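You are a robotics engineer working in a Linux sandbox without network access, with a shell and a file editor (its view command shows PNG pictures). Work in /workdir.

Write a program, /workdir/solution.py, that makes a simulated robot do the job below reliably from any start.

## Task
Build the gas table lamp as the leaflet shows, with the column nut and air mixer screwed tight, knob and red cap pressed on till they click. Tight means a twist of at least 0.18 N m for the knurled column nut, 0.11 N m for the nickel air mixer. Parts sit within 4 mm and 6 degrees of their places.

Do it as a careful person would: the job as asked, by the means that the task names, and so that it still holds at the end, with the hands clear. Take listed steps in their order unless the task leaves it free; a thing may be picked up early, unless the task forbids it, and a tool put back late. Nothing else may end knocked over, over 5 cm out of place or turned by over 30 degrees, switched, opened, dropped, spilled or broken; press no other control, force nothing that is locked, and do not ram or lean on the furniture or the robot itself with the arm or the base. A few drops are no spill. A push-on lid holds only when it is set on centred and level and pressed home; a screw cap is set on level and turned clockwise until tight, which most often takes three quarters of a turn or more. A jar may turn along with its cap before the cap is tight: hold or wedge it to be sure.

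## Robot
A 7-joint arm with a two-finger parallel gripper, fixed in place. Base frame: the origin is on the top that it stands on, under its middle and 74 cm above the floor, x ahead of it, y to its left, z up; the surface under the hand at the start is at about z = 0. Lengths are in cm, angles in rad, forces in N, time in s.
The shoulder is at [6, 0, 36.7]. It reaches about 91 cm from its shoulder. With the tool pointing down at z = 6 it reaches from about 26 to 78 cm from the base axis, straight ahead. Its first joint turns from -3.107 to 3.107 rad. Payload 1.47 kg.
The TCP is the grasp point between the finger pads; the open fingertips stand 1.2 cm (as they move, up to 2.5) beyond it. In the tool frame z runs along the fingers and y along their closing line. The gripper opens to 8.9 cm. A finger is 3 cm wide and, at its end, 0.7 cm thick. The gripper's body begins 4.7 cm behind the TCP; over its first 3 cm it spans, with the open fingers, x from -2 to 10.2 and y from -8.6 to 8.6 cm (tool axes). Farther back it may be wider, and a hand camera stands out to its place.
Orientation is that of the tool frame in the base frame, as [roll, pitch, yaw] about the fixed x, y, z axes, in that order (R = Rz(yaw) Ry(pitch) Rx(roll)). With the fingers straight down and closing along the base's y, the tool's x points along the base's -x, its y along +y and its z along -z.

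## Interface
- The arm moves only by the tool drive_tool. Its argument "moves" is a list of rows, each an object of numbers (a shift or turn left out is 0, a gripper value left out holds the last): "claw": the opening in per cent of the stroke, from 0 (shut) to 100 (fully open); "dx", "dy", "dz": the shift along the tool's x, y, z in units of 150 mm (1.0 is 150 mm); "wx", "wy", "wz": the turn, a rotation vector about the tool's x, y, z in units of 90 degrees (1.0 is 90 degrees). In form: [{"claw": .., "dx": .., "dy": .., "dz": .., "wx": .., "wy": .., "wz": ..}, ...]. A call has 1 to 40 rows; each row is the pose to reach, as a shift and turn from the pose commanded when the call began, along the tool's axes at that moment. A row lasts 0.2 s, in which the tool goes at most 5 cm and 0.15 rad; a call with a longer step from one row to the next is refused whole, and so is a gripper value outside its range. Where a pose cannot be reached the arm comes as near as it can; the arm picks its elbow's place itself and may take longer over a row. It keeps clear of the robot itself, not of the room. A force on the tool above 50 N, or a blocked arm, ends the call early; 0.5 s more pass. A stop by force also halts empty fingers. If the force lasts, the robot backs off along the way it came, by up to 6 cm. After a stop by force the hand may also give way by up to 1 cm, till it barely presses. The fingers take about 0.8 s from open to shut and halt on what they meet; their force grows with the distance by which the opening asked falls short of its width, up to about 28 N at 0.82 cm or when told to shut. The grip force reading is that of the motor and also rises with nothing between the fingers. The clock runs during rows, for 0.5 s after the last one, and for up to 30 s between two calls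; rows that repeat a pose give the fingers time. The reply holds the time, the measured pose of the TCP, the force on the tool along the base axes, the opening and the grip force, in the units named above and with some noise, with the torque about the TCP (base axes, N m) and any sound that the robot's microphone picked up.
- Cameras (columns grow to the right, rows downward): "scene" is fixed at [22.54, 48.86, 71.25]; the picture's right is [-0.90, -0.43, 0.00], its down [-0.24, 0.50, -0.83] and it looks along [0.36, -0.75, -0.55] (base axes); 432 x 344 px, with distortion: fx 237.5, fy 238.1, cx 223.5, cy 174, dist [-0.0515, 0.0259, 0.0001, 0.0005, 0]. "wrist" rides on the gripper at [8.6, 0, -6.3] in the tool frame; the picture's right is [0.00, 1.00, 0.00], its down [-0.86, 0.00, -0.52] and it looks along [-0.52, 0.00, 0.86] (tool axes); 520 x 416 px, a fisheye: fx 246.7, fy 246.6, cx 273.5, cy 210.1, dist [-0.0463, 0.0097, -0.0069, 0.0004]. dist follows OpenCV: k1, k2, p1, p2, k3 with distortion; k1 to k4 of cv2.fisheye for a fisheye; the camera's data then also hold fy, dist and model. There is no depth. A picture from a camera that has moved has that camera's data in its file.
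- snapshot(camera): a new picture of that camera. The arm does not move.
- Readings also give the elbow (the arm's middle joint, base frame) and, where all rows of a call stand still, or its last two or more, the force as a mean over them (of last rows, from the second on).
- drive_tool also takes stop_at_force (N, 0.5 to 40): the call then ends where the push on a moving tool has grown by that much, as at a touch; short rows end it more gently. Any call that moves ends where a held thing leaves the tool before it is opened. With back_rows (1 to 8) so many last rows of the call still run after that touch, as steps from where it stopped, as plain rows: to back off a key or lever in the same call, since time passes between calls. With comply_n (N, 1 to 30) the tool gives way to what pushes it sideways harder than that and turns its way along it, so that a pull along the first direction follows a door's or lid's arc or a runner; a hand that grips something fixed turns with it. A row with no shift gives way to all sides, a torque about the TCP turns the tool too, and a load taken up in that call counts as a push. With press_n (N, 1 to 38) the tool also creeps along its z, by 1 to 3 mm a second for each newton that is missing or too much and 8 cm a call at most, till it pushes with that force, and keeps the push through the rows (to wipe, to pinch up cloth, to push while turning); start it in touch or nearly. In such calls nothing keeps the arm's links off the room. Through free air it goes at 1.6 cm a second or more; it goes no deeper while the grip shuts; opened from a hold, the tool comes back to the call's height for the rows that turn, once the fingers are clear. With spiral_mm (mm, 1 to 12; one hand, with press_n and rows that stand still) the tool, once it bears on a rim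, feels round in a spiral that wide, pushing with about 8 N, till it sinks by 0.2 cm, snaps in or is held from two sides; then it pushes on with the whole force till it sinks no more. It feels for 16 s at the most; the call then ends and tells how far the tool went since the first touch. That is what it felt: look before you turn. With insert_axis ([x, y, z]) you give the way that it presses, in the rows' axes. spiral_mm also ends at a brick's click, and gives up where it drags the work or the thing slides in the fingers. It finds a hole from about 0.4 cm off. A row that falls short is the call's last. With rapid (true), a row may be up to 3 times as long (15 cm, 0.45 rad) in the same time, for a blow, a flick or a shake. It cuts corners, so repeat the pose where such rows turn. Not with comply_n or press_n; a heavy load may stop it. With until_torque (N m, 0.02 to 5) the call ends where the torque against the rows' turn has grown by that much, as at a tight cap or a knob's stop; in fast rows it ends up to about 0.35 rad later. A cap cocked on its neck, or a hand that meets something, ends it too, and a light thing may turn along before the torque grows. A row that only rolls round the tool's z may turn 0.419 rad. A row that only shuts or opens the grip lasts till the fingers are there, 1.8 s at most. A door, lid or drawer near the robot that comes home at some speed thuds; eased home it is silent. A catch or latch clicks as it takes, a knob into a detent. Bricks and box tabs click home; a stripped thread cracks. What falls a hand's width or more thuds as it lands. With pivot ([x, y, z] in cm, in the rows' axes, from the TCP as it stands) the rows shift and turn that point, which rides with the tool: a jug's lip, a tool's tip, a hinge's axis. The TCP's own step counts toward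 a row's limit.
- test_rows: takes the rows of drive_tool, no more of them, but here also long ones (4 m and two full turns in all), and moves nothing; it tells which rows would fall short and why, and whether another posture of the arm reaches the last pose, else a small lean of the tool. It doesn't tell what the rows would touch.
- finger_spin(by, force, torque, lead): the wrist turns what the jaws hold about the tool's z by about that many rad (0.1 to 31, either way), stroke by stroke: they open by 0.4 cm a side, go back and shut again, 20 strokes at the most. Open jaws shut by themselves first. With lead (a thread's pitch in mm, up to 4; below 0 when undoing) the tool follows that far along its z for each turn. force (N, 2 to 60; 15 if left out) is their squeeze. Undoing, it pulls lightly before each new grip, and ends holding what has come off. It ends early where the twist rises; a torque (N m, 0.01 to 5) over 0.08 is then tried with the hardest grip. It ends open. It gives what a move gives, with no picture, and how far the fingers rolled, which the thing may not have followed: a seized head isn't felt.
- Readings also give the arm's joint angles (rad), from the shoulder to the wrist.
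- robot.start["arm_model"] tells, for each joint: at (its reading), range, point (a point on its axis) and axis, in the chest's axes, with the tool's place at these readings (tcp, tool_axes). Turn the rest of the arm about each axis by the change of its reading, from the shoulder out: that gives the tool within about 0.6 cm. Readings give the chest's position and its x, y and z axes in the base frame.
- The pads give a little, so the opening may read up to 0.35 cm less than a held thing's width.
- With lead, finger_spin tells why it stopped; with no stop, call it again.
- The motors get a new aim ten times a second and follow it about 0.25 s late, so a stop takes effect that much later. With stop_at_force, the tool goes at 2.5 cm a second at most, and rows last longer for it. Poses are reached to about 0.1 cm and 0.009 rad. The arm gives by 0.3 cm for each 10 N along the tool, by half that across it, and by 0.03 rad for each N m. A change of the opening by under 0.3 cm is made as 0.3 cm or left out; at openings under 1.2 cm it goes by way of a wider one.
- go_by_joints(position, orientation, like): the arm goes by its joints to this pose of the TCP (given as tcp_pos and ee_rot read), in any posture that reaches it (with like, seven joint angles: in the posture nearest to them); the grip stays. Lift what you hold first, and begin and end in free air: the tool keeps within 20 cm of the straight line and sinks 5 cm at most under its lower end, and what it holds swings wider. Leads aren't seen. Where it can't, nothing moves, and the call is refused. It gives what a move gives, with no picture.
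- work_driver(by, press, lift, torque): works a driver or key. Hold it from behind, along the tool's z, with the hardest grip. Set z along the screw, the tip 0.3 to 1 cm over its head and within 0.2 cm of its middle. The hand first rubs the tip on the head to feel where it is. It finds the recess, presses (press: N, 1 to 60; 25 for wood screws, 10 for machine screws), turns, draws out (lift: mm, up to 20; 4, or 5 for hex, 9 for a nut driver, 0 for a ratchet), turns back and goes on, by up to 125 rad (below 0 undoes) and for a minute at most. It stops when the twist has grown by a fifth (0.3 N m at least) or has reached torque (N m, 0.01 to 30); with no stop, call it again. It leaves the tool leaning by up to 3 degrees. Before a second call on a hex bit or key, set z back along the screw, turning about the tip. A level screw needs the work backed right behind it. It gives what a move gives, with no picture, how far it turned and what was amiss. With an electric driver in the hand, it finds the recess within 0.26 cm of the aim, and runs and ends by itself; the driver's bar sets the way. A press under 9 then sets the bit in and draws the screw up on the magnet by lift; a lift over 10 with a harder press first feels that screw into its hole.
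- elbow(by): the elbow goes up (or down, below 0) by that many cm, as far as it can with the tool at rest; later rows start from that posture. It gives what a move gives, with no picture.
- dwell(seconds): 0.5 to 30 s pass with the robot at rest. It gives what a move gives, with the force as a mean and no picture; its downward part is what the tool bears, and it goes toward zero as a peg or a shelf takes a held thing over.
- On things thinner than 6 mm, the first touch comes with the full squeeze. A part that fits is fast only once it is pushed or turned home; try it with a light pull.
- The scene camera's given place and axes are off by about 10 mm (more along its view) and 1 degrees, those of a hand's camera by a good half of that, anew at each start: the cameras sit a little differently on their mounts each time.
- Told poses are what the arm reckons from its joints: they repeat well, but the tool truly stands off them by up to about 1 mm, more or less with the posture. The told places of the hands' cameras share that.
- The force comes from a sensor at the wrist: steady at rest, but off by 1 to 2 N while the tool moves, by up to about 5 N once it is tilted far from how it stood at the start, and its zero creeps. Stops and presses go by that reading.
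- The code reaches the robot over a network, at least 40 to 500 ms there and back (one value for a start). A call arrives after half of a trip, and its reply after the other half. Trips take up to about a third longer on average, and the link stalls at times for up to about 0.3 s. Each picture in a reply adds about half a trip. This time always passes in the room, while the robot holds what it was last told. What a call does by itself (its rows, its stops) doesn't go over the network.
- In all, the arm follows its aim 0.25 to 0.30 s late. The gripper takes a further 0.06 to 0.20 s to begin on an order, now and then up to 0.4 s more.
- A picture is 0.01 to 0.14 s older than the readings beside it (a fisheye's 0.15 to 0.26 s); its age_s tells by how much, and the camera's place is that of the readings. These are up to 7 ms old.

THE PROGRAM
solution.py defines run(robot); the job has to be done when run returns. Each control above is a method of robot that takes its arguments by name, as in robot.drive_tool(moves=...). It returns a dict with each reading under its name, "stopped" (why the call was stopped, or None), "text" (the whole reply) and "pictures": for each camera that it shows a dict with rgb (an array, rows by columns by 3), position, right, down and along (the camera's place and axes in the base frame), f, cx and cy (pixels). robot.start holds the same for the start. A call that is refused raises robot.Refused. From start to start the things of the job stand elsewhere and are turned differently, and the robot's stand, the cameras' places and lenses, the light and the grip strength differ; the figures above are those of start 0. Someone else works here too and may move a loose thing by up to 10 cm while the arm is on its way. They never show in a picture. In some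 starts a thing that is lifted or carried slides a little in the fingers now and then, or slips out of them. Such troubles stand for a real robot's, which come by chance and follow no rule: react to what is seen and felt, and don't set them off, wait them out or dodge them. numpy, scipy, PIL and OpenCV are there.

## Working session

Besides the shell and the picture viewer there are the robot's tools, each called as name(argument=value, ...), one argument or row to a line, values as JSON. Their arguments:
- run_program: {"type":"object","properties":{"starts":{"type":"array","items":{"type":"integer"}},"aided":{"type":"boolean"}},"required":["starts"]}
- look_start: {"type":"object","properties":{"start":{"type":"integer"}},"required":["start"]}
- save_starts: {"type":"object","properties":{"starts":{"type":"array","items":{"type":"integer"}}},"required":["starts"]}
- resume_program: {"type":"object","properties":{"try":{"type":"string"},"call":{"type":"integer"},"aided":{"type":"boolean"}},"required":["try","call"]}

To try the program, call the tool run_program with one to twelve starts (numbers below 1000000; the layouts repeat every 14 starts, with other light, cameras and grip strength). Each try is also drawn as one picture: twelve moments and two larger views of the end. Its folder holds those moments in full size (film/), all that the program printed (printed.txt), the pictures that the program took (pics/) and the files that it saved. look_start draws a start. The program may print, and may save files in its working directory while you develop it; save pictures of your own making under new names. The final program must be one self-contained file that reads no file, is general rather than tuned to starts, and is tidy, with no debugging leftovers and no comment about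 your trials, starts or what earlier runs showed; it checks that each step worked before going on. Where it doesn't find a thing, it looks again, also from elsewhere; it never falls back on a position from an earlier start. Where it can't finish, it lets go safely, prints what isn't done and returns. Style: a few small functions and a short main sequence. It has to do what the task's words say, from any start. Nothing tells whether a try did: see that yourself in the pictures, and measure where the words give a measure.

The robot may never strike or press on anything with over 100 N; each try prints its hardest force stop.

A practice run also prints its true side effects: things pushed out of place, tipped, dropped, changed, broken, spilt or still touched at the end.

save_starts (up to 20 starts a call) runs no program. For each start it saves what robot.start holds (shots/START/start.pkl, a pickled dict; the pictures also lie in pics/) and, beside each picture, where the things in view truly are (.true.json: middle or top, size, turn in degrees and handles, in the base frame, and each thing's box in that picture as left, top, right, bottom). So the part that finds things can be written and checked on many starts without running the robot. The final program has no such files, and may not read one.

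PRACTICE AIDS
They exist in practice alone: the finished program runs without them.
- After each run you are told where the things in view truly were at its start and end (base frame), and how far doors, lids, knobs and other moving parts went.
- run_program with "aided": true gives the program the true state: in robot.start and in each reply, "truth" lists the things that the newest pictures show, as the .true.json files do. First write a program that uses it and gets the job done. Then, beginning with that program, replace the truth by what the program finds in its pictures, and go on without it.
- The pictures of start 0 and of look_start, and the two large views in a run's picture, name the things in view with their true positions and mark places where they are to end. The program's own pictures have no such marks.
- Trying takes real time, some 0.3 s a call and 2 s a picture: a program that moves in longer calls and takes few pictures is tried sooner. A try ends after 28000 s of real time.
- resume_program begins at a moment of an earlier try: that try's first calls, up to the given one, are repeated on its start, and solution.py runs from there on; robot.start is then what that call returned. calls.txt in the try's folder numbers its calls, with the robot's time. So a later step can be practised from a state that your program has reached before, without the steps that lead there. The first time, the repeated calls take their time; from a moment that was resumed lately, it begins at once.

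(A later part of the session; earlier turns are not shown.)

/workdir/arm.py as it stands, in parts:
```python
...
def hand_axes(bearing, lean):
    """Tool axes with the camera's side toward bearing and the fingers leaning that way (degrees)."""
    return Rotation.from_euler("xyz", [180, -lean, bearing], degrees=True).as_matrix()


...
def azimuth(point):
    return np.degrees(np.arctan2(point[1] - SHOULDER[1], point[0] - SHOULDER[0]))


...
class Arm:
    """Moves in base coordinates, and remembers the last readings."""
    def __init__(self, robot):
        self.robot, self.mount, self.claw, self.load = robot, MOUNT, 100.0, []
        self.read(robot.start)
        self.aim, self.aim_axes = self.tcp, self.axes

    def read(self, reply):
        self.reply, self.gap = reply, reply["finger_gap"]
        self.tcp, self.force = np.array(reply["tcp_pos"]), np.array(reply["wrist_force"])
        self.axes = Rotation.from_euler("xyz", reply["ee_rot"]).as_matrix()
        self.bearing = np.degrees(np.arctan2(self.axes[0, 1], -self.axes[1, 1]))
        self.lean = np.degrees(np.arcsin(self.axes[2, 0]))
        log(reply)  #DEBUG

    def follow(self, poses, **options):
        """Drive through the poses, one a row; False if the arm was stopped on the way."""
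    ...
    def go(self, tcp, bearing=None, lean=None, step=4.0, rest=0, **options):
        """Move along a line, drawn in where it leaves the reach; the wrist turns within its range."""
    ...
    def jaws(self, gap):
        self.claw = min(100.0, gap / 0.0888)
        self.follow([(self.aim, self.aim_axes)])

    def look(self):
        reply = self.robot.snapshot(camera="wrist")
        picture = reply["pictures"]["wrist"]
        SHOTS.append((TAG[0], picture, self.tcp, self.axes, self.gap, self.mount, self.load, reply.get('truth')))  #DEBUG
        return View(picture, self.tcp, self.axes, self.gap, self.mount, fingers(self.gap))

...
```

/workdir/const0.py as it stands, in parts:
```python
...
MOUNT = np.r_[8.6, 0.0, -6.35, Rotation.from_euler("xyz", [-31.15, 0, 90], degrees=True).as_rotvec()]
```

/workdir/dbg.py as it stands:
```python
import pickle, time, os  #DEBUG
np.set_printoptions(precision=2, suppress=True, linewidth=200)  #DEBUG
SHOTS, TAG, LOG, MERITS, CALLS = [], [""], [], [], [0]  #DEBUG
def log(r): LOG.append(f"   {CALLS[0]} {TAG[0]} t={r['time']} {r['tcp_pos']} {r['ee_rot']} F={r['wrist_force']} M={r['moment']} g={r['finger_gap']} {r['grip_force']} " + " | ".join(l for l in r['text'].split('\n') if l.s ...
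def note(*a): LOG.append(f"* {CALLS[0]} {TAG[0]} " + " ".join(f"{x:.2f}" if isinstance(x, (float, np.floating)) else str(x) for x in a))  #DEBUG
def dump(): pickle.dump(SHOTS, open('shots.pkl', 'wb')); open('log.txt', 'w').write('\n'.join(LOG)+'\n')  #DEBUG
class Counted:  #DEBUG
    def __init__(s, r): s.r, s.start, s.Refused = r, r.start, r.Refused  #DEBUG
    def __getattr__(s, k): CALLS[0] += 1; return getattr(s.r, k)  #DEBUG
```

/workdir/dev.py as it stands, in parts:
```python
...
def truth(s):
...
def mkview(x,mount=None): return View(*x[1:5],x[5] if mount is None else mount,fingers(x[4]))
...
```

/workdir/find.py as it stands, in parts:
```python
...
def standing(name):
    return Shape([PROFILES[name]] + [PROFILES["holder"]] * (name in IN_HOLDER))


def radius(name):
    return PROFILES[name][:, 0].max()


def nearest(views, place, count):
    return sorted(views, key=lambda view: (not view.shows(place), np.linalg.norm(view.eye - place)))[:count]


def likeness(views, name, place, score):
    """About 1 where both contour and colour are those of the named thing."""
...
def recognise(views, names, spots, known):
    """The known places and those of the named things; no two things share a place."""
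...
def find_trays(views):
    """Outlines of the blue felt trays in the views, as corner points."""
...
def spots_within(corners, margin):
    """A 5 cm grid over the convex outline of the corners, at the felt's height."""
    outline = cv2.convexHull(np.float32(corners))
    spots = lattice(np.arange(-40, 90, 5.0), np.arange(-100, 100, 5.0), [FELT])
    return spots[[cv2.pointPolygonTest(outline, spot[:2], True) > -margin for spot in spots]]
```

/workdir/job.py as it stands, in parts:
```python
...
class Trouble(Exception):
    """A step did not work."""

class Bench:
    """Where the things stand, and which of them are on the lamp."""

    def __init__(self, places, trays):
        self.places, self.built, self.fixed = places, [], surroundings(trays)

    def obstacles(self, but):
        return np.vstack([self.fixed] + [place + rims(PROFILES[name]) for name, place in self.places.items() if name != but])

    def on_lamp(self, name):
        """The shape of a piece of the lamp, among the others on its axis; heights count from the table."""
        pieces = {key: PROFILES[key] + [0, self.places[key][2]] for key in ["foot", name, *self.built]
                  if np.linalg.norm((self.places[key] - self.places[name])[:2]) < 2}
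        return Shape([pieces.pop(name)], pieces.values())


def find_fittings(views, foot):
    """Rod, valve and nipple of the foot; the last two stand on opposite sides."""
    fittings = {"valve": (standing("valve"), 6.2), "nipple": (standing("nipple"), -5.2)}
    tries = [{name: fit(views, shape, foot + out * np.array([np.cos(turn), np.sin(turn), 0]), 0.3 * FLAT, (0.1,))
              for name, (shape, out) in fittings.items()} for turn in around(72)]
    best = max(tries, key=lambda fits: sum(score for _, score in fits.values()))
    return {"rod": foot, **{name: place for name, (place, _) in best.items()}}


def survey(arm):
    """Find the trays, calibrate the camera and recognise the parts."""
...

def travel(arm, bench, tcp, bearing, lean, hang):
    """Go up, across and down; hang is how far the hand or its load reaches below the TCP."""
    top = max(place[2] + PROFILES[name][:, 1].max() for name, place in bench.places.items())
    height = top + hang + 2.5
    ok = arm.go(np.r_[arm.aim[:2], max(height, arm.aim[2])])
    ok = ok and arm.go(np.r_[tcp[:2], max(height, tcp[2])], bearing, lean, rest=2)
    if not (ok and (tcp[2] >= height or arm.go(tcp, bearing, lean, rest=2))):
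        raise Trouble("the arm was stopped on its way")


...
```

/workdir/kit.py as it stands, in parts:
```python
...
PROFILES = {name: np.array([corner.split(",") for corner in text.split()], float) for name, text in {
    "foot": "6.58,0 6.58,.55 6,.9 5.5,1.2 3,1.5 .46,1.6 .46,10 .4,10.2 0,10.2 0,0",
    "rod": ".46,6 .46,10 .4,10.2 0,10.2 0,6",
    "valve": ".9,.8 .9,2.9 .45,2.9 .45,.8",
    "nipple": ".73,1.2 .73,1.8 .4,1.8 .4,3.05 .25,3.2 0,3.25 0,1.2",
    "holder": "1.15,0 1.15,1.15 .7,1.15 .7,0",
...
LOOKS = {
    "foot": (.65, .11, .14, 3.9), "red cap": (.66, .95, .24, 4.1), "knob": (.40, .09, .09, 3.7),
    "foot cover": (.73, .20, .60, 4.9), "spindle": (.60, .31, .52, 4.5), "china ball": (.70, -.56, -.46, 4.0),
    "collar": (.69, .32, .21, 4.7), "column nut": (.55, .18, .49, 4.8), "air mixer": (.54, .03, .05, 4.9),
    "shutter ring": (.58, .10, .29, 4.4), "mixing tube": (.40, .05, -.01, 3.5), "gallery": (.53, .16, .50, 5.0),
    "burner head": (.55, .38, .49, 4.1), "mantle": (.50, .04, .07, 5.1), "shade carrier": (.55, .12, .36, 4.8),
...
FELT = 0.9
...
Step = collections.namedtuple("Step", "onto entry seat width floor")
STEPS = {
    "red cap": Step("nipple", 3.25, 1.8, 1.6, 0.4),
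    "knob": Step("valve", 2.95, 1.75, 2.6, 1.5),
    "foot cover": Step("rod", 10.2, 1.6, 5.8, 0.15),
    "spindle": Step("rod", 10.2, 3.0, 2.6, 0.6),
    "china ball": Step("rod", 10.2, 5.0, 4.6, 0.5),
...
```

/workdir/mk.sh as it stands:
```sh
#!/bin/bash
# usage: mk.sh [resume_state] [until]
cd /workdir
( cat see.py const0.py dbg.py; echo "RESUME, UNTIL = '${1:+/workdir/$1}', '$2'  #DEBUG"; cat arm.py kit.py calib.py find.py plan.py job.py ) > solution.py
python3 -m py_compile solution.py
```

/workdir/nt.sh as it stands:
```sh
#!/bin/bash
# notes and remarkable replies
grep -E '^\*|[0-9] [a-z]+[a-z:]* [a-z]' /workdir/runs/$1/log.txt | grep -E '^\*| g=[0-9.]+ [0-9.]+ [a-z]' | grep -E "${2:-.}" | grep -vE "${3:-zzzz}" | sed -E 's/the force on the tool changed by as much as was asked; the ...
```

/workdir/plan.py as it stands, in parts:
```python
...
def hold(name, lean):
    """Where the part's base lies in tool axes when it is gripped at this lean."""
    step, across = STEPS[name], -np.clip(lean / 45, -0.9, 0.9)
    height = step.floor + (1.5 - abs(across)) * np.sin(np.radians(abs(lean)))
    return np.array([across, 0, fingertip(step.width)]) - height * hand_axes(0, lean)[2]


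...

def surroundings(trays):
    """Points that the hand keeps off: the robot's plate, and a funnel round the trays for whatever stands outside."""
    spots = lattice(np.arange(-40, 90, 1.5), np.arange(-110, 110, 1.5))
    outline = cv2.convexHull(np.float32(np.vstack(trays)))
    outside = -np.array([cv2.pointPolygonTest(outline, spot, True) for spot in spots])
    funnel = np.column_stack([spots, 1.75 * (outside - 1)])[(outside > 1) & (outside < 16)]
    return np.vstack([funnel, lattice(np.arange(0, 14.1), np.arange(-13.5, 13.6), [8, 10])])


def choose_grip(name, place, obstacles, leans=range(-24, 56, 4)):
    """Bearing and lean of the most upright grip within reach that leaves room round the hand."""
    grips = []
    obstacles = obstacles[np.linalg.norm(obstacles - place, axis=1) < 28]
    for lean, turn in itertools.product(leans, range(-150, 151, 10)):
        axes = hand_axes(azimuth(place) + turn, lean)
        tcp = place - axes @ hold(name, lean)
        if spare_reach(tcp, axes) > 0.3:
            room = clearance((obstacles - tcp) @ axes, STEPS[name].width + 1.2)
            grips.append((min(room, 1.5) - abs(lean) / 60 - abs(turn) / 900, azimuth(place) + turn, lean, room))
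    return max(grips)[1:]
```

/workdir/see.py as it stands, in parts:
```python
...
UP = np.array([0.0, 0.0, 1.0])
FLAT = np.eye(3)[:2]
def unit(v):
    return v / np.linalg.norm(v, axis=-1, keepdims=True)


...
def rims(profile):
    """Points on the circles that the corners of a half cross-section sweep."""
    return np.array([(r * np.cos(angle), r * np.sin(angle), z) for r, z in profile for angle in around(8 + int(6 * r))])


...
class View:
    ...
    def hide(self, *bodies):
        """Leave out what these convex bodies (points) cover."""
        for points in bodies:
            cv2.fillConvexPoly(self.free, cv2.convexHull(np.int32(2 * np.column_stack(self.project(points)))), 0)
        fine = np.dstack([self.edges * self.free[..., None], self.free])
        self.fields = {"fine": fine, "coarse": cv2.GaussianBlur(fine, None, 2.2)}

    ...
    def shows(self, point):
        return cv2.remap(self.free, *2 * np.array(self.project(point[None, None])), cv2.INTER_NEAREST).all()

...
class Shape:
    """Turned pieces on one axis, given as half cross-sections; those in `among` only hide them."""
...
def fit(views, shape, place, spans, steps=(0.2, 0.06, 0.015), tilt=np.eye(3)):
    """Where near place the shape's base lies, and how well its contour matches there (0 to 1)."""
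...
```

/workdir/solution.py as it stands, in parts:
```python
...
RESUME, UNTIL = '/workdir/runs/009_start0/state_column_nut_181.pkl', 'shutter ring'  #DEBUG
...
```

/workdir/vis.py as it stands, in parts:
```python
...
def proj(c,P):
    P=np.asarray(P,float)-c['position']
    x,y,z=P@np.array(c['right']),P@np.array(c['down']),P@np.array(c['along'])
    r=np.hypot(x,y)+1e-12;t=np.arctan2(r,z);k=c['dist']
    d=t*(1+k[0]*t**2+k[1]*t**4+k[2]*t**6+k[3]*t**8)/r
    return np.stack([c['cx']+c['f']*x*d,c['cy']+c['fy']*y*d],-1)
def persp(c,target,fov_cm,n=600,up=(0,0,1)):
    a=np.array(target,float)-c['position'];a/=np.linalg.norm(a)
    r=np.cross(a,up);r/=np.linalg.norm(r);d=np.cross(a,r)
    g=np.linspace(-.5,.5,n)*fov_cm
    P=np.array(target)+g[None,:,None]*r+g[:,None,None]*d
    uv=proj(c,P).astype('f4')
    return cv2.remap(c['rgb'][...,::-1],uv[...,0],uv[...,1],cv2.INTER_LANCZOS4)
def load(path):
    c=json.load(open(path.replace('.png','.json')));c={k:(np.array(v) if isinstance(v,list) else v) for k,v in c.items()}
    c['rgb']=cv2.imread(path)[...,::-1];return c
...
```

View /workdir/runs/011_start0/film.png

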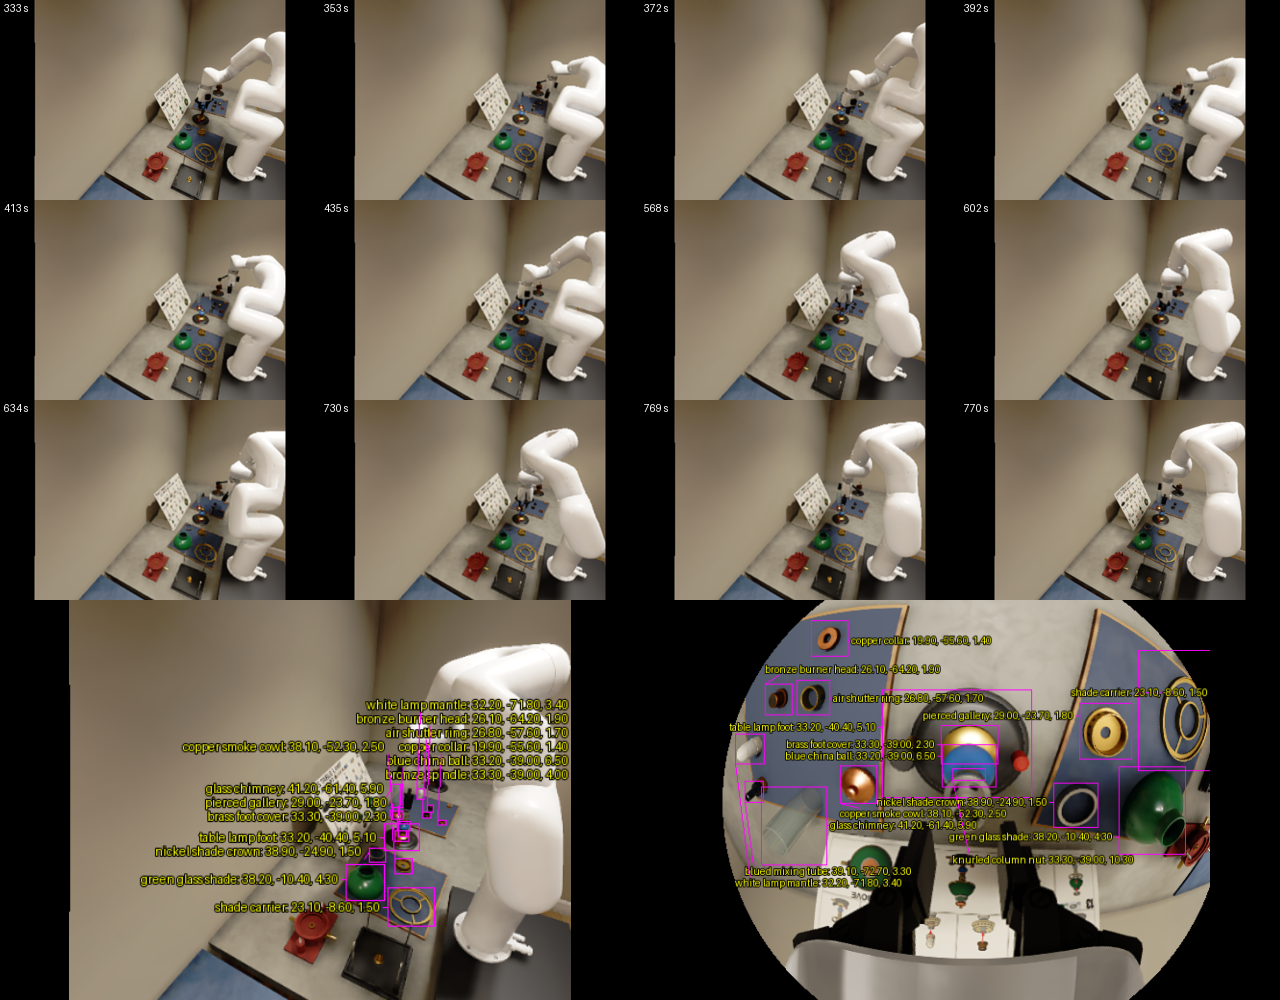

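```bash
cd /workdir && python3 - <<'E'
s=open('job.py').read()
a=s.index('def travel(')
head=s[:a]
b=head.index('class Bench');c=head.index('def find_fittings')
head=head[:b]+'''class Bench:
    """Where the things stand, and which of them are on the lamp."""

    def __init__(self, places, trays):
        self.places, self.trays, self.lamp = places, np.vstack(trays), ["foot", "rod", "valve", "nipple"]

    def top(self, names):
        return max(self.places[name][2] + height(name) for name in names)

    def near(self, place, distance):
        return [name for name, other in self.places.items() if np.hypot(*(other - place)[:2]) < distance]

    def obstacles(self, but=None):
        """Points on the things, on the ground under what overhangs, and on the surroundings."""
        points = [place + rims(PROFILES[name]) - depth * UP for name, place in self.places.items() if name != but
                  for depth in np.arange(0, place[2] + 1, 4)]
        used = [place[:2] + rims([(radius(name) + 1.5, 0)])[:, :2] for name, place in self.places.items()]
        return np.vstack([surroundings(np.vstack([self.trays, *used])), *points])

    def shape(self, names):
        """These pieces of the lamp among the others on their axis; heights count from the table."""
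        pieces = {name: PROFILES[name] + [0, self.places[name][2]] for name in self.near(self.places[names[0]], 1.5)}
        return Shape([pieces.pop(name) for name in names], pieces.values())


'''+head[c:]
open('job.py','w').write(head+'''def travel(arm, bench, tcp, bearing, lean):
    """Go up, across above everything, and down."""
    level = max(bench.top(bench.places) + 2 - min(-3, (arm.axes @ arm.grip)[2]), tcp[2])
    stops = [(np.r_[arm.aim[:2], level],)] * (arm.aim[2] < level - 0.5).item() + [(np.r_[tcp[:2], level], bearing, lean)] * (tcp[2] < level).item()
    if not (all(arm.go(*stop) for stop in stops) and arm.go(tcp, bearing, lean, rest=2)):
        raise Trouble("the arm was stopped on its way")


def look_down(arm, bench, place, bearing, lean):
    """A picture from straight over place, with the hand and its load above all that stands near."""
    axes = hand_axes(bearing, lean)
    tcp = place - axes @ arm.mount[:3]
    tcp[2] = max(11, bench.top(bench.near(tcp, 15))) + 2 - min(-3, (axes @ arm.grip)[2])
    travel(arm, bench, tcp, bearing, lean)
    return arm.look()


def is_there(views, name, place):
    found, score = fit(views, standing(name), place, 0.4 * FLAT, (0.1,))
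    THERE.append((name, round(float(score / LOOKS[name][0]), 2), round(float(likeness(views, name, found, score)), 2)))  #DEBUG
    return score > 0.55 * LOOKS[name][0]


def search(arm, bench, middle):
    """Look at the loose parts round a place from three sides, and find again those that were moved."""
    views = [look_down(arm, bench, middle, azimuth(middle) + turn, 15) for turn in (-50, 50)]
    travel(arm, bench, arm.aim + 12 * UP, azimuth(middle), 15)
    views.append(arm.look())
    lost = [name for name in bench.near(middle, 30) if name not in bench.lamp and not is_there(views, name, bench.places[name])]
    if lost:
        spots = spots_within([bench.places[name][:2] for name in lost], 14)
        found = recognise(views, lost, spots, {name: place for name, place in bench.places.items() if name not in lost})
        note("search", [(n, bench.places[n], found.get(n)) for n in lost])  #DEBUG
        bench.places.update(found)


def settle(arm, grip, place):
    """Bring the point grip (tool axes) to place; the joints move in steps, so it may take several goes."""
    for _ in range(3):
        miss = place - arm.tcp - arm.axes @ grip
        if np.hypot(*miss[:2]) < 0.06 and abs(miss[2]) < 0.1:
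            break
        arm.go(arm.aim + miss * (1 if np.linalg.norm(miss) > 0.3 else 0.7), step=1.0, rest=1)


def pick(arm, bench, name):
    """Take the part from where it stands."""
    step = STEPS[name]
    arm.claw = min(100, (step.width + 1.2) / 0.0888)
    TAG[0] = name + ":pick"  #DEBUG
    for _ in range(4):
        place = bench.places[name]
        bearing, lean, room = choose_grip(name, place, bench.obstacles(name))
        axes, grip = hand_axes(bearing, lean), hold(name, lean)
        views = [look_down(arm, bench, place, bearing, lean)]
        THERE.clear()  #DEBUG
        gone = [key for key in bench.near(place, 16) if key not in bench.lamp and views[0].shows(bench.places[key])
                and not is_there(views, key, bench.places[key])]
        note("there", *THERE)  #DEBUG
        if name not in gone and (_ or not gone):
            arm.go(np.r_[(place - axes @ grip)[:2], arm.aim[2]])
            arm.go(place - axes @ grip + (height(name) - step.floor + 2.5) * UP, bearing, lean, rest=2)
            views.append(arm.look())
            note(bearing, lean, room, place, "single", *[x for vs in (views[:1], views[1:]) for x in fit(vs, standing(name), place, 0.6 * FLAT)])  #DEBUG
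            place, score = fit(views, standing(name), place, np.diag([0.6, 0.6, 0.2]))
            note("stereo", place, score)  #DEBUG
            if fit(views[1:], standing(name), place, 0.2 * FLAT, (0.06,))[1] > 0.35 * LOOKS[name][0]:
                break
        search(arm, bench, place)
    else:
        raise Trouble(f"the {name} is gone")
    place[2] = FELT
    arm.go(place - axes @ grip + 0.4 * UP, bearing, lean, step=0.5, stop_at_force=6)
    arm.go(place - axes @ grip, bearing, lean, step=0.15, rest=1, stop_at_force=4)
    arm.jaws(0)
    note("gap", arm.gap, "grip", (place - arm.tcp) @ arm.axes)  #DEBUG
    if abs(arm.gap - step.width) > 0.5:
        raise Trouble("missed")
    arm.grip = (place - arm.tcp) @ arm.axes * [1, 0, 1]
    del bench.places[name]
    arm.go(arm.aim + 4 * UP, step=0.6)
    if place[0] - radius(name) < 15 and abs(place[1]) < 20:
        arm.go(arm.aim + [15 + radius(name) - place[0], 0, 0], step=1.0)
    return lean


def put(arm, bench, name, lean):
    step, grip = STEPS[name], arm.grip
    axis = bench.places[step.onto] * [1, 1, 0]
    bearing, lean, room = choose_grip(name, axis + step.seat * UP, bench.obstacles(), [lean])
    axes = hand_axes(bearing, lean)
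    stack = bench.near(axis, 1.5)
    top = bench.top(stack)
    TAG[0] = name + ":put"  #DEBUG
    views = [look_down(arm, bench, axis, bearing, lean)]
    tcp = axis + (top + 2) * UP - axes @ grip
    if arm.aim[2] > tcp[2] + 1:
        arm.go(np.r_[tcp[:2], arm.aim[2]])
    arm.go(tcp, bearing, lean, rest=2)
    views.append(arm.look())
    seen, score = fit(views[1:], Shape([PROFILES[name]]), arm.tcp + arm.axes @ grip, 0.4 * FLAT)
    note(bearing, room, "seen", (seen - arm.tcp) @ arm.axes, score, "gap", arm.gap)  #DEBUG
    if abs(arm.gap - step.width) > 0.5:
        raise Trouble("lost")
    for view in views:
        view.hide(view.tcp + view.axes @ grip + rims(PROFILES[name]) * [1.05, 1.05, 1] - 0.05 * UP)
    whole, score = fit(views, bench.shape(stack), axis, 0.8 * FLAT)
    if score < 0.2:
        raise Trouble("lamp moved")
    shape = bench.shape([step.onto])
    axis, score2 = fit(views, shape, whole, np.diag([0.12, 0.12, 0.3]), (0.06, 0.015))
    note("whole", whole, score, "mate", axis, score2, "single", *[x for vs in (views[:1], views[1:]) for x in fit(vs, shape, whole, 0.2 * FLAT, (0.06, 0.015))])  #DEBUG
    axis[2] = 0
    TAG[0] = name + ":lower"  #DEBUG
    base = lambda: arm.tcp + arm.axes @ grip - axis
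    down = lambda: [float(v) for v in -arm.aim_axes[2]]
    settle(arm, grip, axis + [0, 0, step.entry + 0.5])
    went = arm.go(arm.aim - 1.1 * UP, step=0.1, stop_at_force=6)
    note("enter", went, base(), arm.force)  #DEBUG
    lowest = 3.6 if name == "foot cover" else step.seat - 0.6
    if not went and base()[2] > step.entry - 0.15 and name not in SCREWED:
        arm.look()
        arm.follow([(arm.aim, arm.aim_axes)] * 3, press_n=6, spiral_mm=3, insert_axis=down())
        note("spiral", base(), arm.force)  #DEBUG
    for _ in range(3):
        if base()[2] > lowest + 1.3:
            arm.go(arm.aim + (lowest + 1 - base()[2]) * UP, step=0.3, stop_at_force=8, comply_n=2)
            note("slide", base(), arm.force)  #DEBUG
    went = arm.go(arm.aim + (lowest - base()[2]) * UP, step=0.1, stop_at_force=5, comply_n=2)
    note("seat", went, base(), arm.force)  #DEBUG
    if base()[2] > lowest + 1.6 and name not in SCREWED and name not in PRESSED:
        arm.look()
        raise Trouble("not seated")
    seat = base()[2] if not went and name not in SCREWED and name not in PRESSED else step.seat
    if name in SCREWED:
        for _ in range(4):
            arm.read(arm.robot.finger_spin(by=30, force=15, torque=SCREWED[name], lead=1.0))
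            if arm.reply["stopped"]: break
        arm.aim, arm.aim_axes = arm.tcp, arm.axes
    if name in PRESSED:
        arm.follow([(arm.aim, arm.aim_axes)] * 12, press_n=37, insert_axis=down())
        note("pressed", base(), arm.force)  #DEBUG
        arm.go(arm.aim + 0.025 * arm.force[2] * UP, step=0.3)
        note("eased", base(), arm.force)  #DEBUG
    arm.jaws(step.width + 1.0)
    arm.grip = np.zeros(3)
    bench.places[name] = axis + seat * UP
    bench.lamp.append(name)
    TAG[0] = name + ":check"  #DEBUG
    arm.go(arm.aim + (max(top - step.seat, height(name)) - step.floor + 2) * UP, step=1.0, rest=2)
    note("check", *fit([arm.look()], bench.shape([name]), axis, [0.6 * UP, 0.3 * arm.axes[:, 1]]))  #DEBUG


SCREWED = {"column nut": 0.26, "air mixer": 0.16}
PRESSED = ("red cap", "knob")


def run(robot):
    robot = Counted(robot)  #DEBUG
    arm = Arm(robot)
    try:
        if RESUME: CALLS[0], arm.mount, arm.claw, state = pickle.load(open(RESUME, "rb")); bench = Bench.__new__(Bench); bench.__dict__ = state  #DEBUG
        else:  #DEBUG
            bench = survey(arm)
        for name in STEPS:
            if name in bench.lamp: continue  #DEBUG
            pickle.dump((CALLS[0], arm.mount, arm.claw, bench.__dict__), open(f"state_{name.replace(' ', '_')}_{CALLS[0]}.pkl", "wb"))  #DEBUG
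            if name == UNTIL: break  #DEBUG
            put(arm, bench, name, pick(arm, bench, name))
    except Trouble as trouble:
        print(TAG, trouble)
    finally:
        dump()
''')
s=open('plan.py').read()
s=s.replace("def surroundings(trays):","def surroundings(corners):").replace("np.float32(np.vstack(trays))","np.float32(corners)")
s=s.replace("min(room, 1.5) - abs(lean) / 60","min(room, 1.0) - abs(lean) / 60 - 0.4 * (lean != 0)")
open('plan.py','w').write(s)
s=open('find.py').read()
s=s.replace('''def nearest(''','''def height(name):
    return PROFILES[name][:, 1].max()


def nearest(''')
open('find.py','w').write(s)
s=open('arm.py').read()
s=s.replace("self.load = robot, MOUNT, 100.0, []","self.grip = robot, MOUNT, 100.0, np.zeros(3)").replace("self.load","self.grip")
open('arm.py','w').write(s)
s=open('dbg.py').read()
s=s.replace('MERITS, CALLS = [], [""], [], [], [0]','MERITS, CALLS, THERE = [], [""], [], [], [0], []')
open('dbg.py','w').write(s)
s=open('kit.py').read()
s=s.replace('Step("nipple", 3.25, 1.8,','Step("nipple", 3.4, 1.9,').replace('Step("valve", 2.95, 1.75','Step("valve", 3.0, 1.8')
open('kit.py','w').write(s)
E
./mk.sh
```

```text
(no output)
```

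run_program(
  starts=[0,9,2],
  aided=true,
)

```text
start 0: the program ran to its end; ended at 847 s after 314 calls; force stops 0; side effects: tl head is still touched; picture: runs/012_start0/film.png
truly, at the start (base frame, cm): table lamp foot middle [33.2, -40.5, 5.1], turned -91.0 degrees; brass foot cover middle [19.0, -22.6, 1.6], turned -97.0 degrees; bronze spindle middle [19.2, -53.7, 1.9], turned -90.0 degrees; blue china ball middle [33.3, -61.0, 2.4], turned -90.0 degrees; copper collar middle [19.2, -60.3, 1.4], turned -90.0 degrees; air shutter ring middle [26.2, -60.3, 1.7], turned -90.0 degrees; blued mixing tube middle [40.1, -73.6, 3.3], turned -90.0 degrees; pierced gallery middle [29.0, -23.7, 1.8], turned -97.0 degrees; bronze burner head middle [26.2, -66.9, 1.9], turned -90.0 degrees; white lamp mantle middle [33.1, -73.6, 3.4], turned -90.0 degrees; shade carrier middle [23.1, -8.6, 1.5], turned -97.0 degrees; glass chimney middle [40.9, -62.4, 5.9], turned -90.0 degrees; green glass shade middle [38.2, -10.4, 4.3], turned -97.0 degrees; nickel shade crown middle [38.9, -24.9, 1.5], turned -97.0 degrees; copper smoke cowl middle [36.7, -53.8, 2.5], turned -90.0 degrees; knurled column nut middle [19.2, -66.9, 2.2], turned -90.0 degrees
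truly, at the end (base frame, cm): table lamp foot middle [33.2, -40.5, 5.1], turned -91.0 degrees; brass foot cover middle [33.2, -39.1, 2.3], turned -91.0 degrees; bronze spindle middle [33.2, -39.1, 4.0], turned -69.0 degrees; blue china ball middle [33.3, -39.0, 6.5], turned 30.0 degrees; copper collar middle [33.3, -39.1, 8.5], turned -109.0 degrees; air shutter ring middle [33.3, -39.1, 11.8], turned -74.0 degrees; pierced gallery middle [33.4, -39.3, 15.6], turned -106.0 degrees; bronze burner head middle [33.4, -39.4, 17.2], turned -71.0 degrees; white lamp mantle middle [33.1, -73.5, 3.4], turned -90.0 degrees; shade carrier middle [23.1, -8.6, 1.5], turned -97.0 degrees; glass chimney middle [40.8, -62.4, 5.9], turned -90.0 degrees; green glass shade middle [38.2, -10.4, 4.3], turned -97.0 degrees; nickel shade crown middle [38.9, -24.9, 1.5], turned -97.0 degrees; copper smoke cowl middle [36.7, -53.7, 2.5], turned -90.0 degrees; knurled column nut middle [33.2, -39.1, 10.3], turned -117.0 degrees; nickel air mixer middle [33.2, -39.1, 12.0], turned -68.0 degrees
['burner head:lower'] not seated

start 9: the program ran to its end; ended at 755 s after 309 calls; force stops 0; side effects: tl head is still touched; picture: runs/012_start9/film.png
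truly, at the start (base frame, cm): table lamp foot middle [25.8, -40.0, 5.1], turned -93.0 degrees; brass foot cover middle [16.8, -22.8, 1.6], turned -90.0 degrees; bronze spindle middle [16.3, -54.0, 1.9], turned -90.0 degrees; blue china ball middle [30.4, -61.2, 2.4], turned -90.0 degrees; copper collar middle [16.3, -60.6, 1.4], turned -90.0 degrees; air shutter ring middle [23.3, -60.6, 1.7], turned -90.0 degrees; blued mixing tube middle [37.3, -73.8, 3.3], turned -90.0 degrees; pierced gallery middle [26.8, -22.8, 1.8], turned -90.0 degrees; bronze burner head middle [23.3, -67.2, 1.9], turned -90.0 degrees; white lamp mantle middle [30.3, -73.8, 3.4], turned -90.0 degrees; shade carrier middle [19.2, -8.5, 1.5], turned -90.0 degrees; glass chimney middle [38.0, -62.6, 5.9], turned -90.0 degrees; green glass shade middle [34.4, -8.5, 4.3], turned -90.0 degrees; nickel shade crown middle [36.8, -22.8, 1.5], turned -90.0 degrees; copper smoke cowl middle [33.8, -54.0, 2.5], turned -90.0 degrees; knurled column nut middle [16.3, -67.2, 2.2], turned -90.0 degrees
truly, at the end (base frame, cm): table lamp foot middle [25.8, -39.9, 5.1], turned -94.0 degrees; brass foot cover middle [25.8, -38.6, 2.3], turned -99.0 degrees; blue china ball middle [25.9, -38.6, 6.5], turned 16.0 degrees; copper collar middle [25.9, -38.6, 8.5], turned -63.0 degrees; air shutter ring middle [25.9, -38.6, 11.8], turned -79.0 degrees; pierced gallery middle [25.9, -38.7, 15.6], turned -104.0 degrees; bronze burner head middle [26.0, -38.9, 17.2], turned -77.0 degrees; shade carrier middle [19.2, -8.5, 1.5], turned -90.0 degrees; glass chimney middle [38.0, -62.6, 5.9], turned -90.0 degrees; green glass shade middle [34.4, -8.5, 4.3], turned -90.0 degrees; nickel shade crown middle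 [36.8, -22.8, 1.5], turned -90.0 degrees; copper smoke cowl middle [33.8, -54.0, 2.5], turned -90.0 degrees; knurled column nut middle [25.9, -38.5, 10.3], turned -90.0 degrees; nickel air mixer middle [25.9, -38.5, 12.0], turned -81.0 degrees; black gas knob middle [25.6, -44.9, 3.7], turned -76.0 degrees; red test point cap middle [26.2, -33.4, 3.0], turned -122.0 degrees
['burner head:lower'] not seated

start 2: the program crashed; ended at 287 s after 170 calls; force stops 0; side effects: none; picture: runs/012_start2/film.png
truly, at the start (base frame, cm): table lamp foot middle [34.1, -39.3, 5.1], turned -97.0 degrees; brass foot cover middle [21.4, -22.3, 1.6], turned -89.0 degrees; bronze spindle middle [20.6, -54.7, 1.9], turned -92.0 degrees; blue china ball middle [34.5, -62.4, 2.4], turned -92.0 degrees; copper collar middle [20.4, -61.3, 1.4], turned -92.0 degrees; air shutter ring middle [27.4, -61.5, 1.7], turned -92.0 degrees; blued mixing tube middle [40.9, -75.2, 3.3], turned -92.0 degrees; pierced gallery middle [31.4, -22.1, 1.8], turned -89.0 degrees; bronze burner head middle [27.2, -68.1, 1.9], turned -92.0 degrees; white lamp mantle middle [33.9, -75.0, 3.4], turned -92.0 degrees; shade carrier middle [23.5, -7.9, 1.5], turned -89.0 degrees; glass chimney middle [42.0, -64.0, 5.9], turned -92.0 degrees; green glass shade middle [38.7, -7.7, 4.3], turned -89.0 degrees; nickel shade crown middle [41.4, -21.9, 1.5], turned -89.0 degrees; copper smoke cowl middle [38.1, -55.3, 2.5], turned -92.0 degrees; knurled column nut middle [20.2, -67.9, 2.2], turned -92.0 degrees
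truly, at the end (base frame, cm): table lamp foot middle [34.1, -39.3, 5.1], turned -96.0 degrees; brass foot cover middle [34.2, -37.9, 2.3], turned -87.0 degrees; bronze spindle middle [34.3, -38.0, 4.0], turned -70.0 degrees; blue china ball middle [34.3, -38.0, 6.5], turned 30.0 degrees; copper collar middle [34.2, -38.0, 8.5], turned -68.0 degrees; air shutter ring middle [27.4, -61.5, 1.7], turned -92.0 degrees; blued mixing tube middle [40.9, -75.2, 3.3], turned -92.0 degrees; pierced gallery middle [31.4, -22.1, 1.8], turned -89.0 degrees; bronze burner head middle [27.2, -68.1, 1.9], turned -92.0 degrees; white lamp mantle middle [33.9, -75.0, 3.4], turned -92.0 degrees; shade carrier middle [23.5, -7.9, 1.5], turned -89.0 degrees; glass chimney middle [42.0, -64.0, 5.9], turned -92.0 degrees; green glass shade middle [38.7, -7.7, 4.3], turned -89.0 degrees; nickel shade crown middle [41.4, -21.9, 1.5], turned -89.0 degrees; copper smoke cowl middle [38.1, -55.3, 2.5], turned -92.0 degrees; knurled column nut middle [20.2, -67.9, 2.2], turned -92.0 degrees
Traceback (most recent call last):
  File "solution.py", line 727, in run
    put(arm, bench, name, pick(arm, bench, name))
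                          ~~~~^^^^^^^^^^^^^^^^^^
  File "solution.py", line 610, in pick
    place = bench.places[name]
            ~~~~~~~~~~~~^^^^^^
KeyError: 'column nut'
```

```bash
cd /workdir; ./nt.sh 012_start0 ':lower|search' 'slide' 250;  ./nt.sh 012_start0 '(tube|gallery|head|knob):(p|c)' there 250; ./nt.sh 012_start9 '(cap|knob|tube|gallery|head):lower|search' 'slide' 250; ./nt.sh 012_start2 '(cap|knob):lower|search|^. 26' slide 250
```

```text
* 43 red cap:lower enter True [0. -0.06 2.86] [-0.2 0.2 0.2]
* 45 red cap:lower seat False [0. -0.07 2.12] [0. 0.2 0.4]
 46 red cap:lower g=1.66 27.3 heard: snap
* 46 red cap:lower pressed [-0.04 -0.33 0.89] [-10. 7.4 35.6]
* 47 red cap:lower eased [-0.05 -0.32 0.89] [-4.7 1.9 15.8]
* 69 knob:lower enter True [0.07 -0.08 2.65] [0.1 -0.9 3.6]
* 71 knob:lower seat False [0.07 -0.12 2.17] [0.2 -0.7 0.7]
* 72 knob:lower pressed [0.44 -0.74 0.39] [-3.3 5.2 29.6]
* 73 knob:lower eased [0.44 -0.74 0.39] [0.9 -1. 14.6]
* 94 foot cover:lower enter True [-0. -0.01 9.61] [0.3 -0.1 -1. ]
* 96 foot cover:lower seat True [0. -0.04 3.62] [0.2 0. -0.6]
* 115 spindle:lower enter True [0.02 -0.03 9.64] [0.2 0. -0.7]
* 117 spindle:lower seat False [-0.01 -0.04 2.97] [-0.1 0.1 0. ]
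* 138 china ball:lower enter True [-0. -0.02 9.6 ] [0.3 -0.4 -1. ]
* 140 china ball:lower seat False [0.03 -0.01 4.95] [-0.1 0.3 0.3]
* 163 collar:lower enter True [0.01 0.03 9.61] [0.1 -0.2 -0.3]
* 165 collar:lower seat False [0. 0.01 7.96] [0. -0.1 0.1]
* 187 column nut:lower enter True [-0.04 0. 9.57] [0. -1.1 -1.2]
* 188 column nut:lower seat False [-0.05 0. 9.57] [-0.2 -0.3 0.4]
 189 column nut:lower g=3.89 0.1 fingers rolled: 19.199 | strokes: 7
 190 column nut:lower g=3.89 0.2 fingers rolled: 15.708 | strokes: 6
 191 column nut:lower g=3.89 0.0 fingers rolled: 2.513 | strokes: 3 | stopped: the twist at the wrist rose to the torque asked for
* 212 air mixer:lower enter False [-0.06 0.03 10.97] [0. -0.2 -0.4]
* 213 air mixer:lower seat False [-0.06 0.03 10.97] [0.2 -0.4 -0.3]
 214 air mixer:lower g=3.59 0.1 fingers rolled: 19.199 | strokes: 7
 215 air mixer:lower g=3.74 0.0 fingers rolled: 5.393 | strokes: 4 | stopped: the twist at the wrist rose to the torque asked for
* 237 shutter ring:lower enter True [-0.02 -0.01 12.79] [0.2 -0.3 -0.8]
* 239 shutter ring:lower seat False [0.01 -0.02 10.96] [0.4 0.3 0.2]
* 260 mixing tube:lower enter False [0.04 0.01 13.15] [-1.4 1.5 1. ]
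* 263 mixing tube:lower seat False [-0.02 -0.02 12.34] [-0.1 0.6 1.1]
* 285 gallery:lower enter True [-0.03 0.01 16.18] [0.6 0.1 -1.1]
* 287 gallery:lower seat False [0.02 0. 14.67] [0.2 0. -0.4]
* 309 burner head:lower enter True [-0.06 -0.04 16.18] [0.5 0.1 -0.9]
* 313 burner head:lower seat False [0.2 -0.25 16.18] [0.3 -0.1 0.4]
* 56 knob:pick -79.85 8 1.17 [19.14 -73.44 0.9 ] single [19.2 -73.66 0.9 ] 0.41 [19.26 -73.7 0.9 ] 0.17
* 56 knob:pick stereo [19.26 -73.67 0.85] 0.23
* 59 knob:pick gap 2.55 grip [-0.37 0.01 4.14]
* 66 knob:put -59.06 1.00 seen [-0.5 0.02 4.12] 0.11 gap 2.55
* 66 knob:put whole [33.15 -45.28 0. ] 0.47 mate [33.16 -45.32 0.14] 0.48 single [33.13 -45.31 0. ] 0.55 [33.15 -45.28 0. ] 0.43
* 76 knob:check check [33.22 -45.29 -0.05] 0.22
* 248 mixing tube:pick -85.15 28 1.22 [40.08 -73.6 0.9 ] single [40.15 -73.66 0.9 ] 0.49 [40.09 -73.65 0.9 ] 0.31
* 248 mixing tube:pick stereo [40.12 -73.65 0.84] 0.36
* 251 mixing tube:pick gap 1.41 grip [-2.12 -0.02 5.3 ]
* 258 mixing tube:put -55.10 1.01 seen [-2.17 0.07 5.28] 0.28 gap 1.41
* 258 mixing tube:put whole [33.29 -39.08 0. ] 0.59 mate [33.29 -39.16 0.06] 0.58 single [33.31 -39.16 0. ] 0.49 [33.31 -39.13 0. ] 0.63
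* 266 mixing tube:check check [33.32 -39.14 -0.07] 0.36
* 272 gallery:pick -46.04 0 2.91 [28.98 -23.83 0.9 ] single [28.95 -23.75 0.9 ] 0.50 [28.97 -23.78 0.9 ] 0.57
* 272 gallery:pick stereo [28.98 -23.79 0.97] 0.55
* 275 gallery:pick gap 5.14 grip [0.02 0.01 2.83]
* 281 gallery:put -55.12 1.97 seen [-0.05 -0.01 2.83] 0.45 gap 5.14
* 281 gallery:put whole [33.28 -39.14 0. ] 0.51 mate [33.29 -39.23 0.06] 0.42 single [33.23 -39.19 0. ] 0.45 [33.43 -39.37 0. ] 0.22
* 290 gallery:check check [33.33 -39.2 0.12] 0.52
* 297 burner head:pick -73.24 0 3.29 [26.17 -66.95 0.9 ] single [26.07 -66.92 0.9 ] 0.64 [26.14 -66.94 0.9 ] 0.37
* 297 burner head:pick stereo [26.1 -66.9 0.85] 0.46
* 300 burner head:pick gap 2.00 grip [0.04 -0.08 3.88]
* 307 burner head:put -55.12 -0.05 seen [0.05 -0.01 3.88] 0.38 gap 2.00
* 307 burner head:put whole [33.26 -39.16 0. ] 0.47 mate [33.28 -39.17 -0.06] 0.63 single [33.25 -39.14 0. ] 0.62 [33.29 -39.19 0. ] 0.65
* 43 red cap:lower enter False [-0.02 -0.06 3.18] [-0.3 -0.1 0.1]
* 45 red cap:lower seat False [-0.04 -0.03 2.12] [0. 0.3 0.9]
 46 red cap:lower g=1.65 27.7 heard: snap
* 46 red cap:lower pressed [0. -0.23 0.81] [-4.2 4.3 37. ]
* 47 red cap:lower eased [0.01 -0.22 0.81] [-0.7 0.7 6.9]
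* 68 knob:lower enter False [0.01 0.01 2.83] [-0.2 -0.1 0.4]
* 72 knob:lower seat False [-0. 0.03 2.69] [-0.4 0.3 1.4]
* 73 knob:lower pressed [0.27 -0.61 0.54] [-2.7 4.8 29.9]
* 74 knob:lower eased [0.28 -0.6 0.53] [0. -0.8 15. ]
* 256 mixing tube:lower enter False [-0.07 0.02 13.24] [-0.7 -0.2 1. ]
* 259 mixing tube:lower seat False [-0.05 -0.07 12.42] [-0.4 -0.2 2.9]
* 281 gallery:lower enter True [0.05 -0.01 16.26] [-0.1 -0.6 -0.7]
* 283 gallery:lower seat False [0.03 -0.06 14.64] [0.2 -0.5 0.4]
* 304 burner head:lower enter True [-0.01 0.04 16.2 ] [0. -0.3 -0.5]
* 308 burner head:lower seat False [0.16 -0.4 16.22] [-0.1 -0.3 0.6]
* 26 [9.38 0.41 -7.42 -0.43 -0.43 1.53] 18 [(0.68 'knob') (0.74 'mixing tube') (0.78 'chimney')]
* 43 red cap:lower enter True [0.04 -0.02 2.8 ] [-1.2 0.5 0.2]
* 45 red cap:lower seat False [0.03 -0.02 2.07] [-1.1 0.3 0.3]
 46 red cap:lower g=1.68 27.8 heard: snap
* 46 red cap:lower pressed [0.11 -0.2 1.11] [-7.7 7.4 37.5]
* 47 red cap:lower eased [0.1 -0.2 1.11] [-2.7 1.8 15.5]
* 69 knob:lower enter True [0.02 -0.07 2.58] [0.1 0.2 3.2]
* 71 knob:lower seat False [0.06 -0.1 2.09] [0.3 -0.3 1. ]
 72 knob:lower g=2.57 28.4 heard: snap
* 72 knob:lower pressed [0.39 -0.63 0.09] [-7.2 9. 38. ]
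* 73 knob:lower eased [0.39 -0.63 0.09] [-0.7 -0.7 15.6]
```

```bash
cd /workdir && cat > t_v.py <<'E'
exec(open('dev.py').read())
S=pickle.load(open(f'runs/012_start2/shots.pkl','rb'));T=truth(2);m=S[-1][5]
views=[mkview(x,m) for x in S if x[0]=='']
P=recognise(views,LOOKS,spots_within(np.vstack(find_trays(views[:2])),1),{})
print([(round(float(m),2),n,min(T,key=lambda k:np.linalg.norm(T[k]-p)),a,f) for m,n,p,a,f in MERITS if n in('column nut','mantle')])
for s in (0,9):
    S=pickle.load(open(f'runs/012_start{s}/shots.pkl','rb'));D={}
    for x in S:
        for t in x[7]:
            if any(k in t['name'] for k in('tube','knob','cap','gallery','head','shutter','mixer','nut')): D.setdefault(t['name'],{})[tuple(t['foot_top_z'])]=(t['size'],t['tilt'],t['centre'])
    for k,v in D.items(): print(s,k,v)
import vis
C=[]
for f in sorted(glob.glob('runs/00[3-6]_start0/shots.pkl')):
    for n,r,rr in pickle.load(open(f,'rb')):
        if 'wrist' in r['pictures']: C.append({k:(np.array(v) if isinstance(v,list) else v) for k,v in r['pictures']['wrist'].items()})
ims=[]
for t in ([54,-30,12.],[54,-48,12.],[50,-32,5.]):
    t=np.array(t);C.sort(key=lambda c:np.linalg.norm(c['position']-t)+100*(unit(t-c['position'])@c['along']<.85)+100*(vis.proj(c,t)[1]>230));ims.append(vis.persp(C[0],t,20,560))
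cv2.imwrite('v/a.png',np.hstack(ims))
E
python3 t_v.py
```

```text
[(0.92, 'mantle', 'column nut', True, True), (0.92, 'mantle', 'mantle', True, False), (0.83, 'column nut', 'column nut', False, True), (0.82, 'column nut', 'column nut', False, True), (0.78, 'mantle', 'shutter ring', False, False), (0.78, 'mantle', 'shutter ring', False, False), (0.64, 'column nut', 'burner head', False, True), (0.64, 'column nut', 'burner head', False, True)]
0 air shutter ring {(0.9, 2.5): ([3.0, 3.0, 1.6], 0, [26.2, -60.3, 1.7]), (15.7, 17.3): ([3.0, 3.0, 1.6], 0, [28.9, -32.1, 16.5]), (15.4, 17.0): ([3.0, 3.0, 1.6], 0, [33.3, -39.0, 16.2]), (11.0, 12.6): ([3.0, 3.0, 1.6], 0, [33.3, -39.1, 11.8])}
0 blued mixing tube {(0.9, 5.7): ([2.4, 2.4, 4.8], 0, [40.1, -73.6, 3.3]), (15.4, 20.2): ([2.4, 2.4, 4.8], 1, [31.6, -36.0, 17.8]), (15.5, 20.3): ([2.4, 2.4, 4.8], 1, [33.2, -39.1, 17.9]), (12.4, 17.2): ([2.4, 2.4, 4.8], 0, [33.3, -39.1, 14.8])}
0 pierced gallery {(0.9, 2.6): ([5.9, 5.9, 1.6], 0, [29.0, -23.7, 1.8]), (19.4, 21.1): ([5.9, 5.9, 1.6], 0, [29.0, -32.2, 20.2]), (19.1, 20.8): ([5.9, 5.9, 1.6], 0, [33.3, -39.1, 20.0]), (14.7, 16.4): ([5.9, 5.9, 1.6], 0, [33.3, -39.1, 15.5]), (14.5, 16.6): ([5.9, 5.9, 1.6], 4, [33.4, -39.3, 15.6])}
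0 bronze burner head {(0.9, 2.9): ([2.7, 2.7, 2.0], 0, [26.1, -66.9, 1.9]), (19.2, 21.2): ([2.7, 2.7, 2.0], 0, [33.3, -39.1, 20.2]), (16.1, 18.3): ([2.7, 2.7, 2.0], 4, [33.5, -39.4, 17.2])}
0 knurled column nut {(0.9, 3.5): ([2.6, 2.6, 2.6], 0, [19.2, -66.9, 2.2]), (13.0, 15.6): ([2.6, 2.6, 2.6], 1, [29.0, -32.1, 14.3]), (12.1, 14.7): ([2.6, 2.6, 2.6], 0, [33.3, -39.1, 13.4]), (9.0, 11.6): ([2.6, 2.6, 2.6], 0, [33.2, -39.1, 10.3])}
0 nickel air mixer {(0.9, 3.7): ([3.2, 3.2, 2.8], 0, [26.2, -53.7, 2.3]), (13.6, 16.4): ([3.2, 3.2, 2.8], 0, [33.3, -39.0, 15.0]), (10.6, 13.4): ([3.2, 3.2, 2.8], 0, [33.2, -39.1, 12.0])}
9 air shutter ring {(0.9, 2.5): ([3.0, 3.0, 1.6], 0, [23.3, -60.6, 1.7]), (15.7, 17.3): ([3.0, 3.0, 1.6], 0, [21.3, -30.5, 16.5]), (15.4, 17.0): ([3.0, 3.0, 1.6], 0, [26.0, -38.5, 16.2]), (11.0, 12.6): ([3.0, 3.0, 1.6], 0, [25.9, -38.6, 11.8])}
9 blued mixing tube {(0.9, 5.7): ([2.4, 2.4, 4.8], 0, [37.3, -73.8, 3.3]), (15.3, 20.1): ([2.4, 2.4, 4.8], 1, [22.9, -33.8, 17.7]), (15.3, 20.2): ([2.4, 2.4, 4.8], 1, [25.9, -38.5, 17.7]), (12.4, 17.2): ([2.4, 2.4, 4.8], 0, [25.8, -38.5, 14.8])}
9 pierced gallery {(0.9, 2.6): ([5.9, 5.9, 1.6], 0, [26.8, -22.8, 1.8]), (19.5, 21.1): ([5.9, 5.9, 1.6], 0, [21.3, -30.7, 20.3]), (19.3, 20.9): ([5.9, 5.9, 1.6], 0, [26.0, -38.6, 20.1]), (14.7, 16.3): ([5.9, 5.9, 1.6], 0, [25.9, -38.5, 15.5]), (14.5, 16.7): ([5.9, 5.9, 1.6], 4, [25.9, -38.7, 15.6])}
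9 bronze burner head {(0.9, 2.9): ([2.7, 2.7, 2.0], 0, [23.3, -67.2, 1.9]), (19.2, 21.2): ([2.7, 2.7, 2.0], 1, [26.1, -38.7, 20.2]), (16.1, 18.3): ([2.7, 2.7, 2.0], 4, [26.0, -38.9, 17.2])}
9 knurled column nut {(0.9, 3.5): ([2.6, 2.6, 2.6], 0, [16.3, -67.2, 2.2]), (13.1, 15.8): ([2.6, 2.6, 2.6], 1, [21.3, -30.5, 14.5]), (12.1, 14.8): ([2.6, 2.6, 2.6], 1, [25.9, -38.5, 13.4]), (9.0, 11.6): ([2.6, 2.6, 2.6], 0, [25.9, -38.5, 10.3])}
9 nickel air mixer {(0.9, 3.7): ([3.2, 3.2, 2.8], 0, [23.3, -54.0, 2.3]), (13.6, 16.4): ([3.2, 3.2, 2.8], 0, [26.0, -38.7, 15.0]), (10.6, 13.4): ([3.2, 3.2, 2.8], 0, [25.9, -38.5, 12.0])}
9 red test point cap {(13.0, 14.9): ([1.7, 1.7, 1.9], 0, [25.5, -25.9, 14.0]), (5.3, 7.2): ([1.7, 1.7, 1.9], 0, [26.1, -33.3, 6.2]), (2.0, 3.9): ([1.7, 1.7, 1.9], 0, [26.2, -33.4, 3.0])}
9 black gas knob {(1.9, 5.3): ([2.6, 2.6, 3.0], 7, [25.5, -44.9, 3.6]), (2.0, 5.4): ([2.6, 2.6, 3.0], 7, [25.6, -44.9, 3.7])}
```

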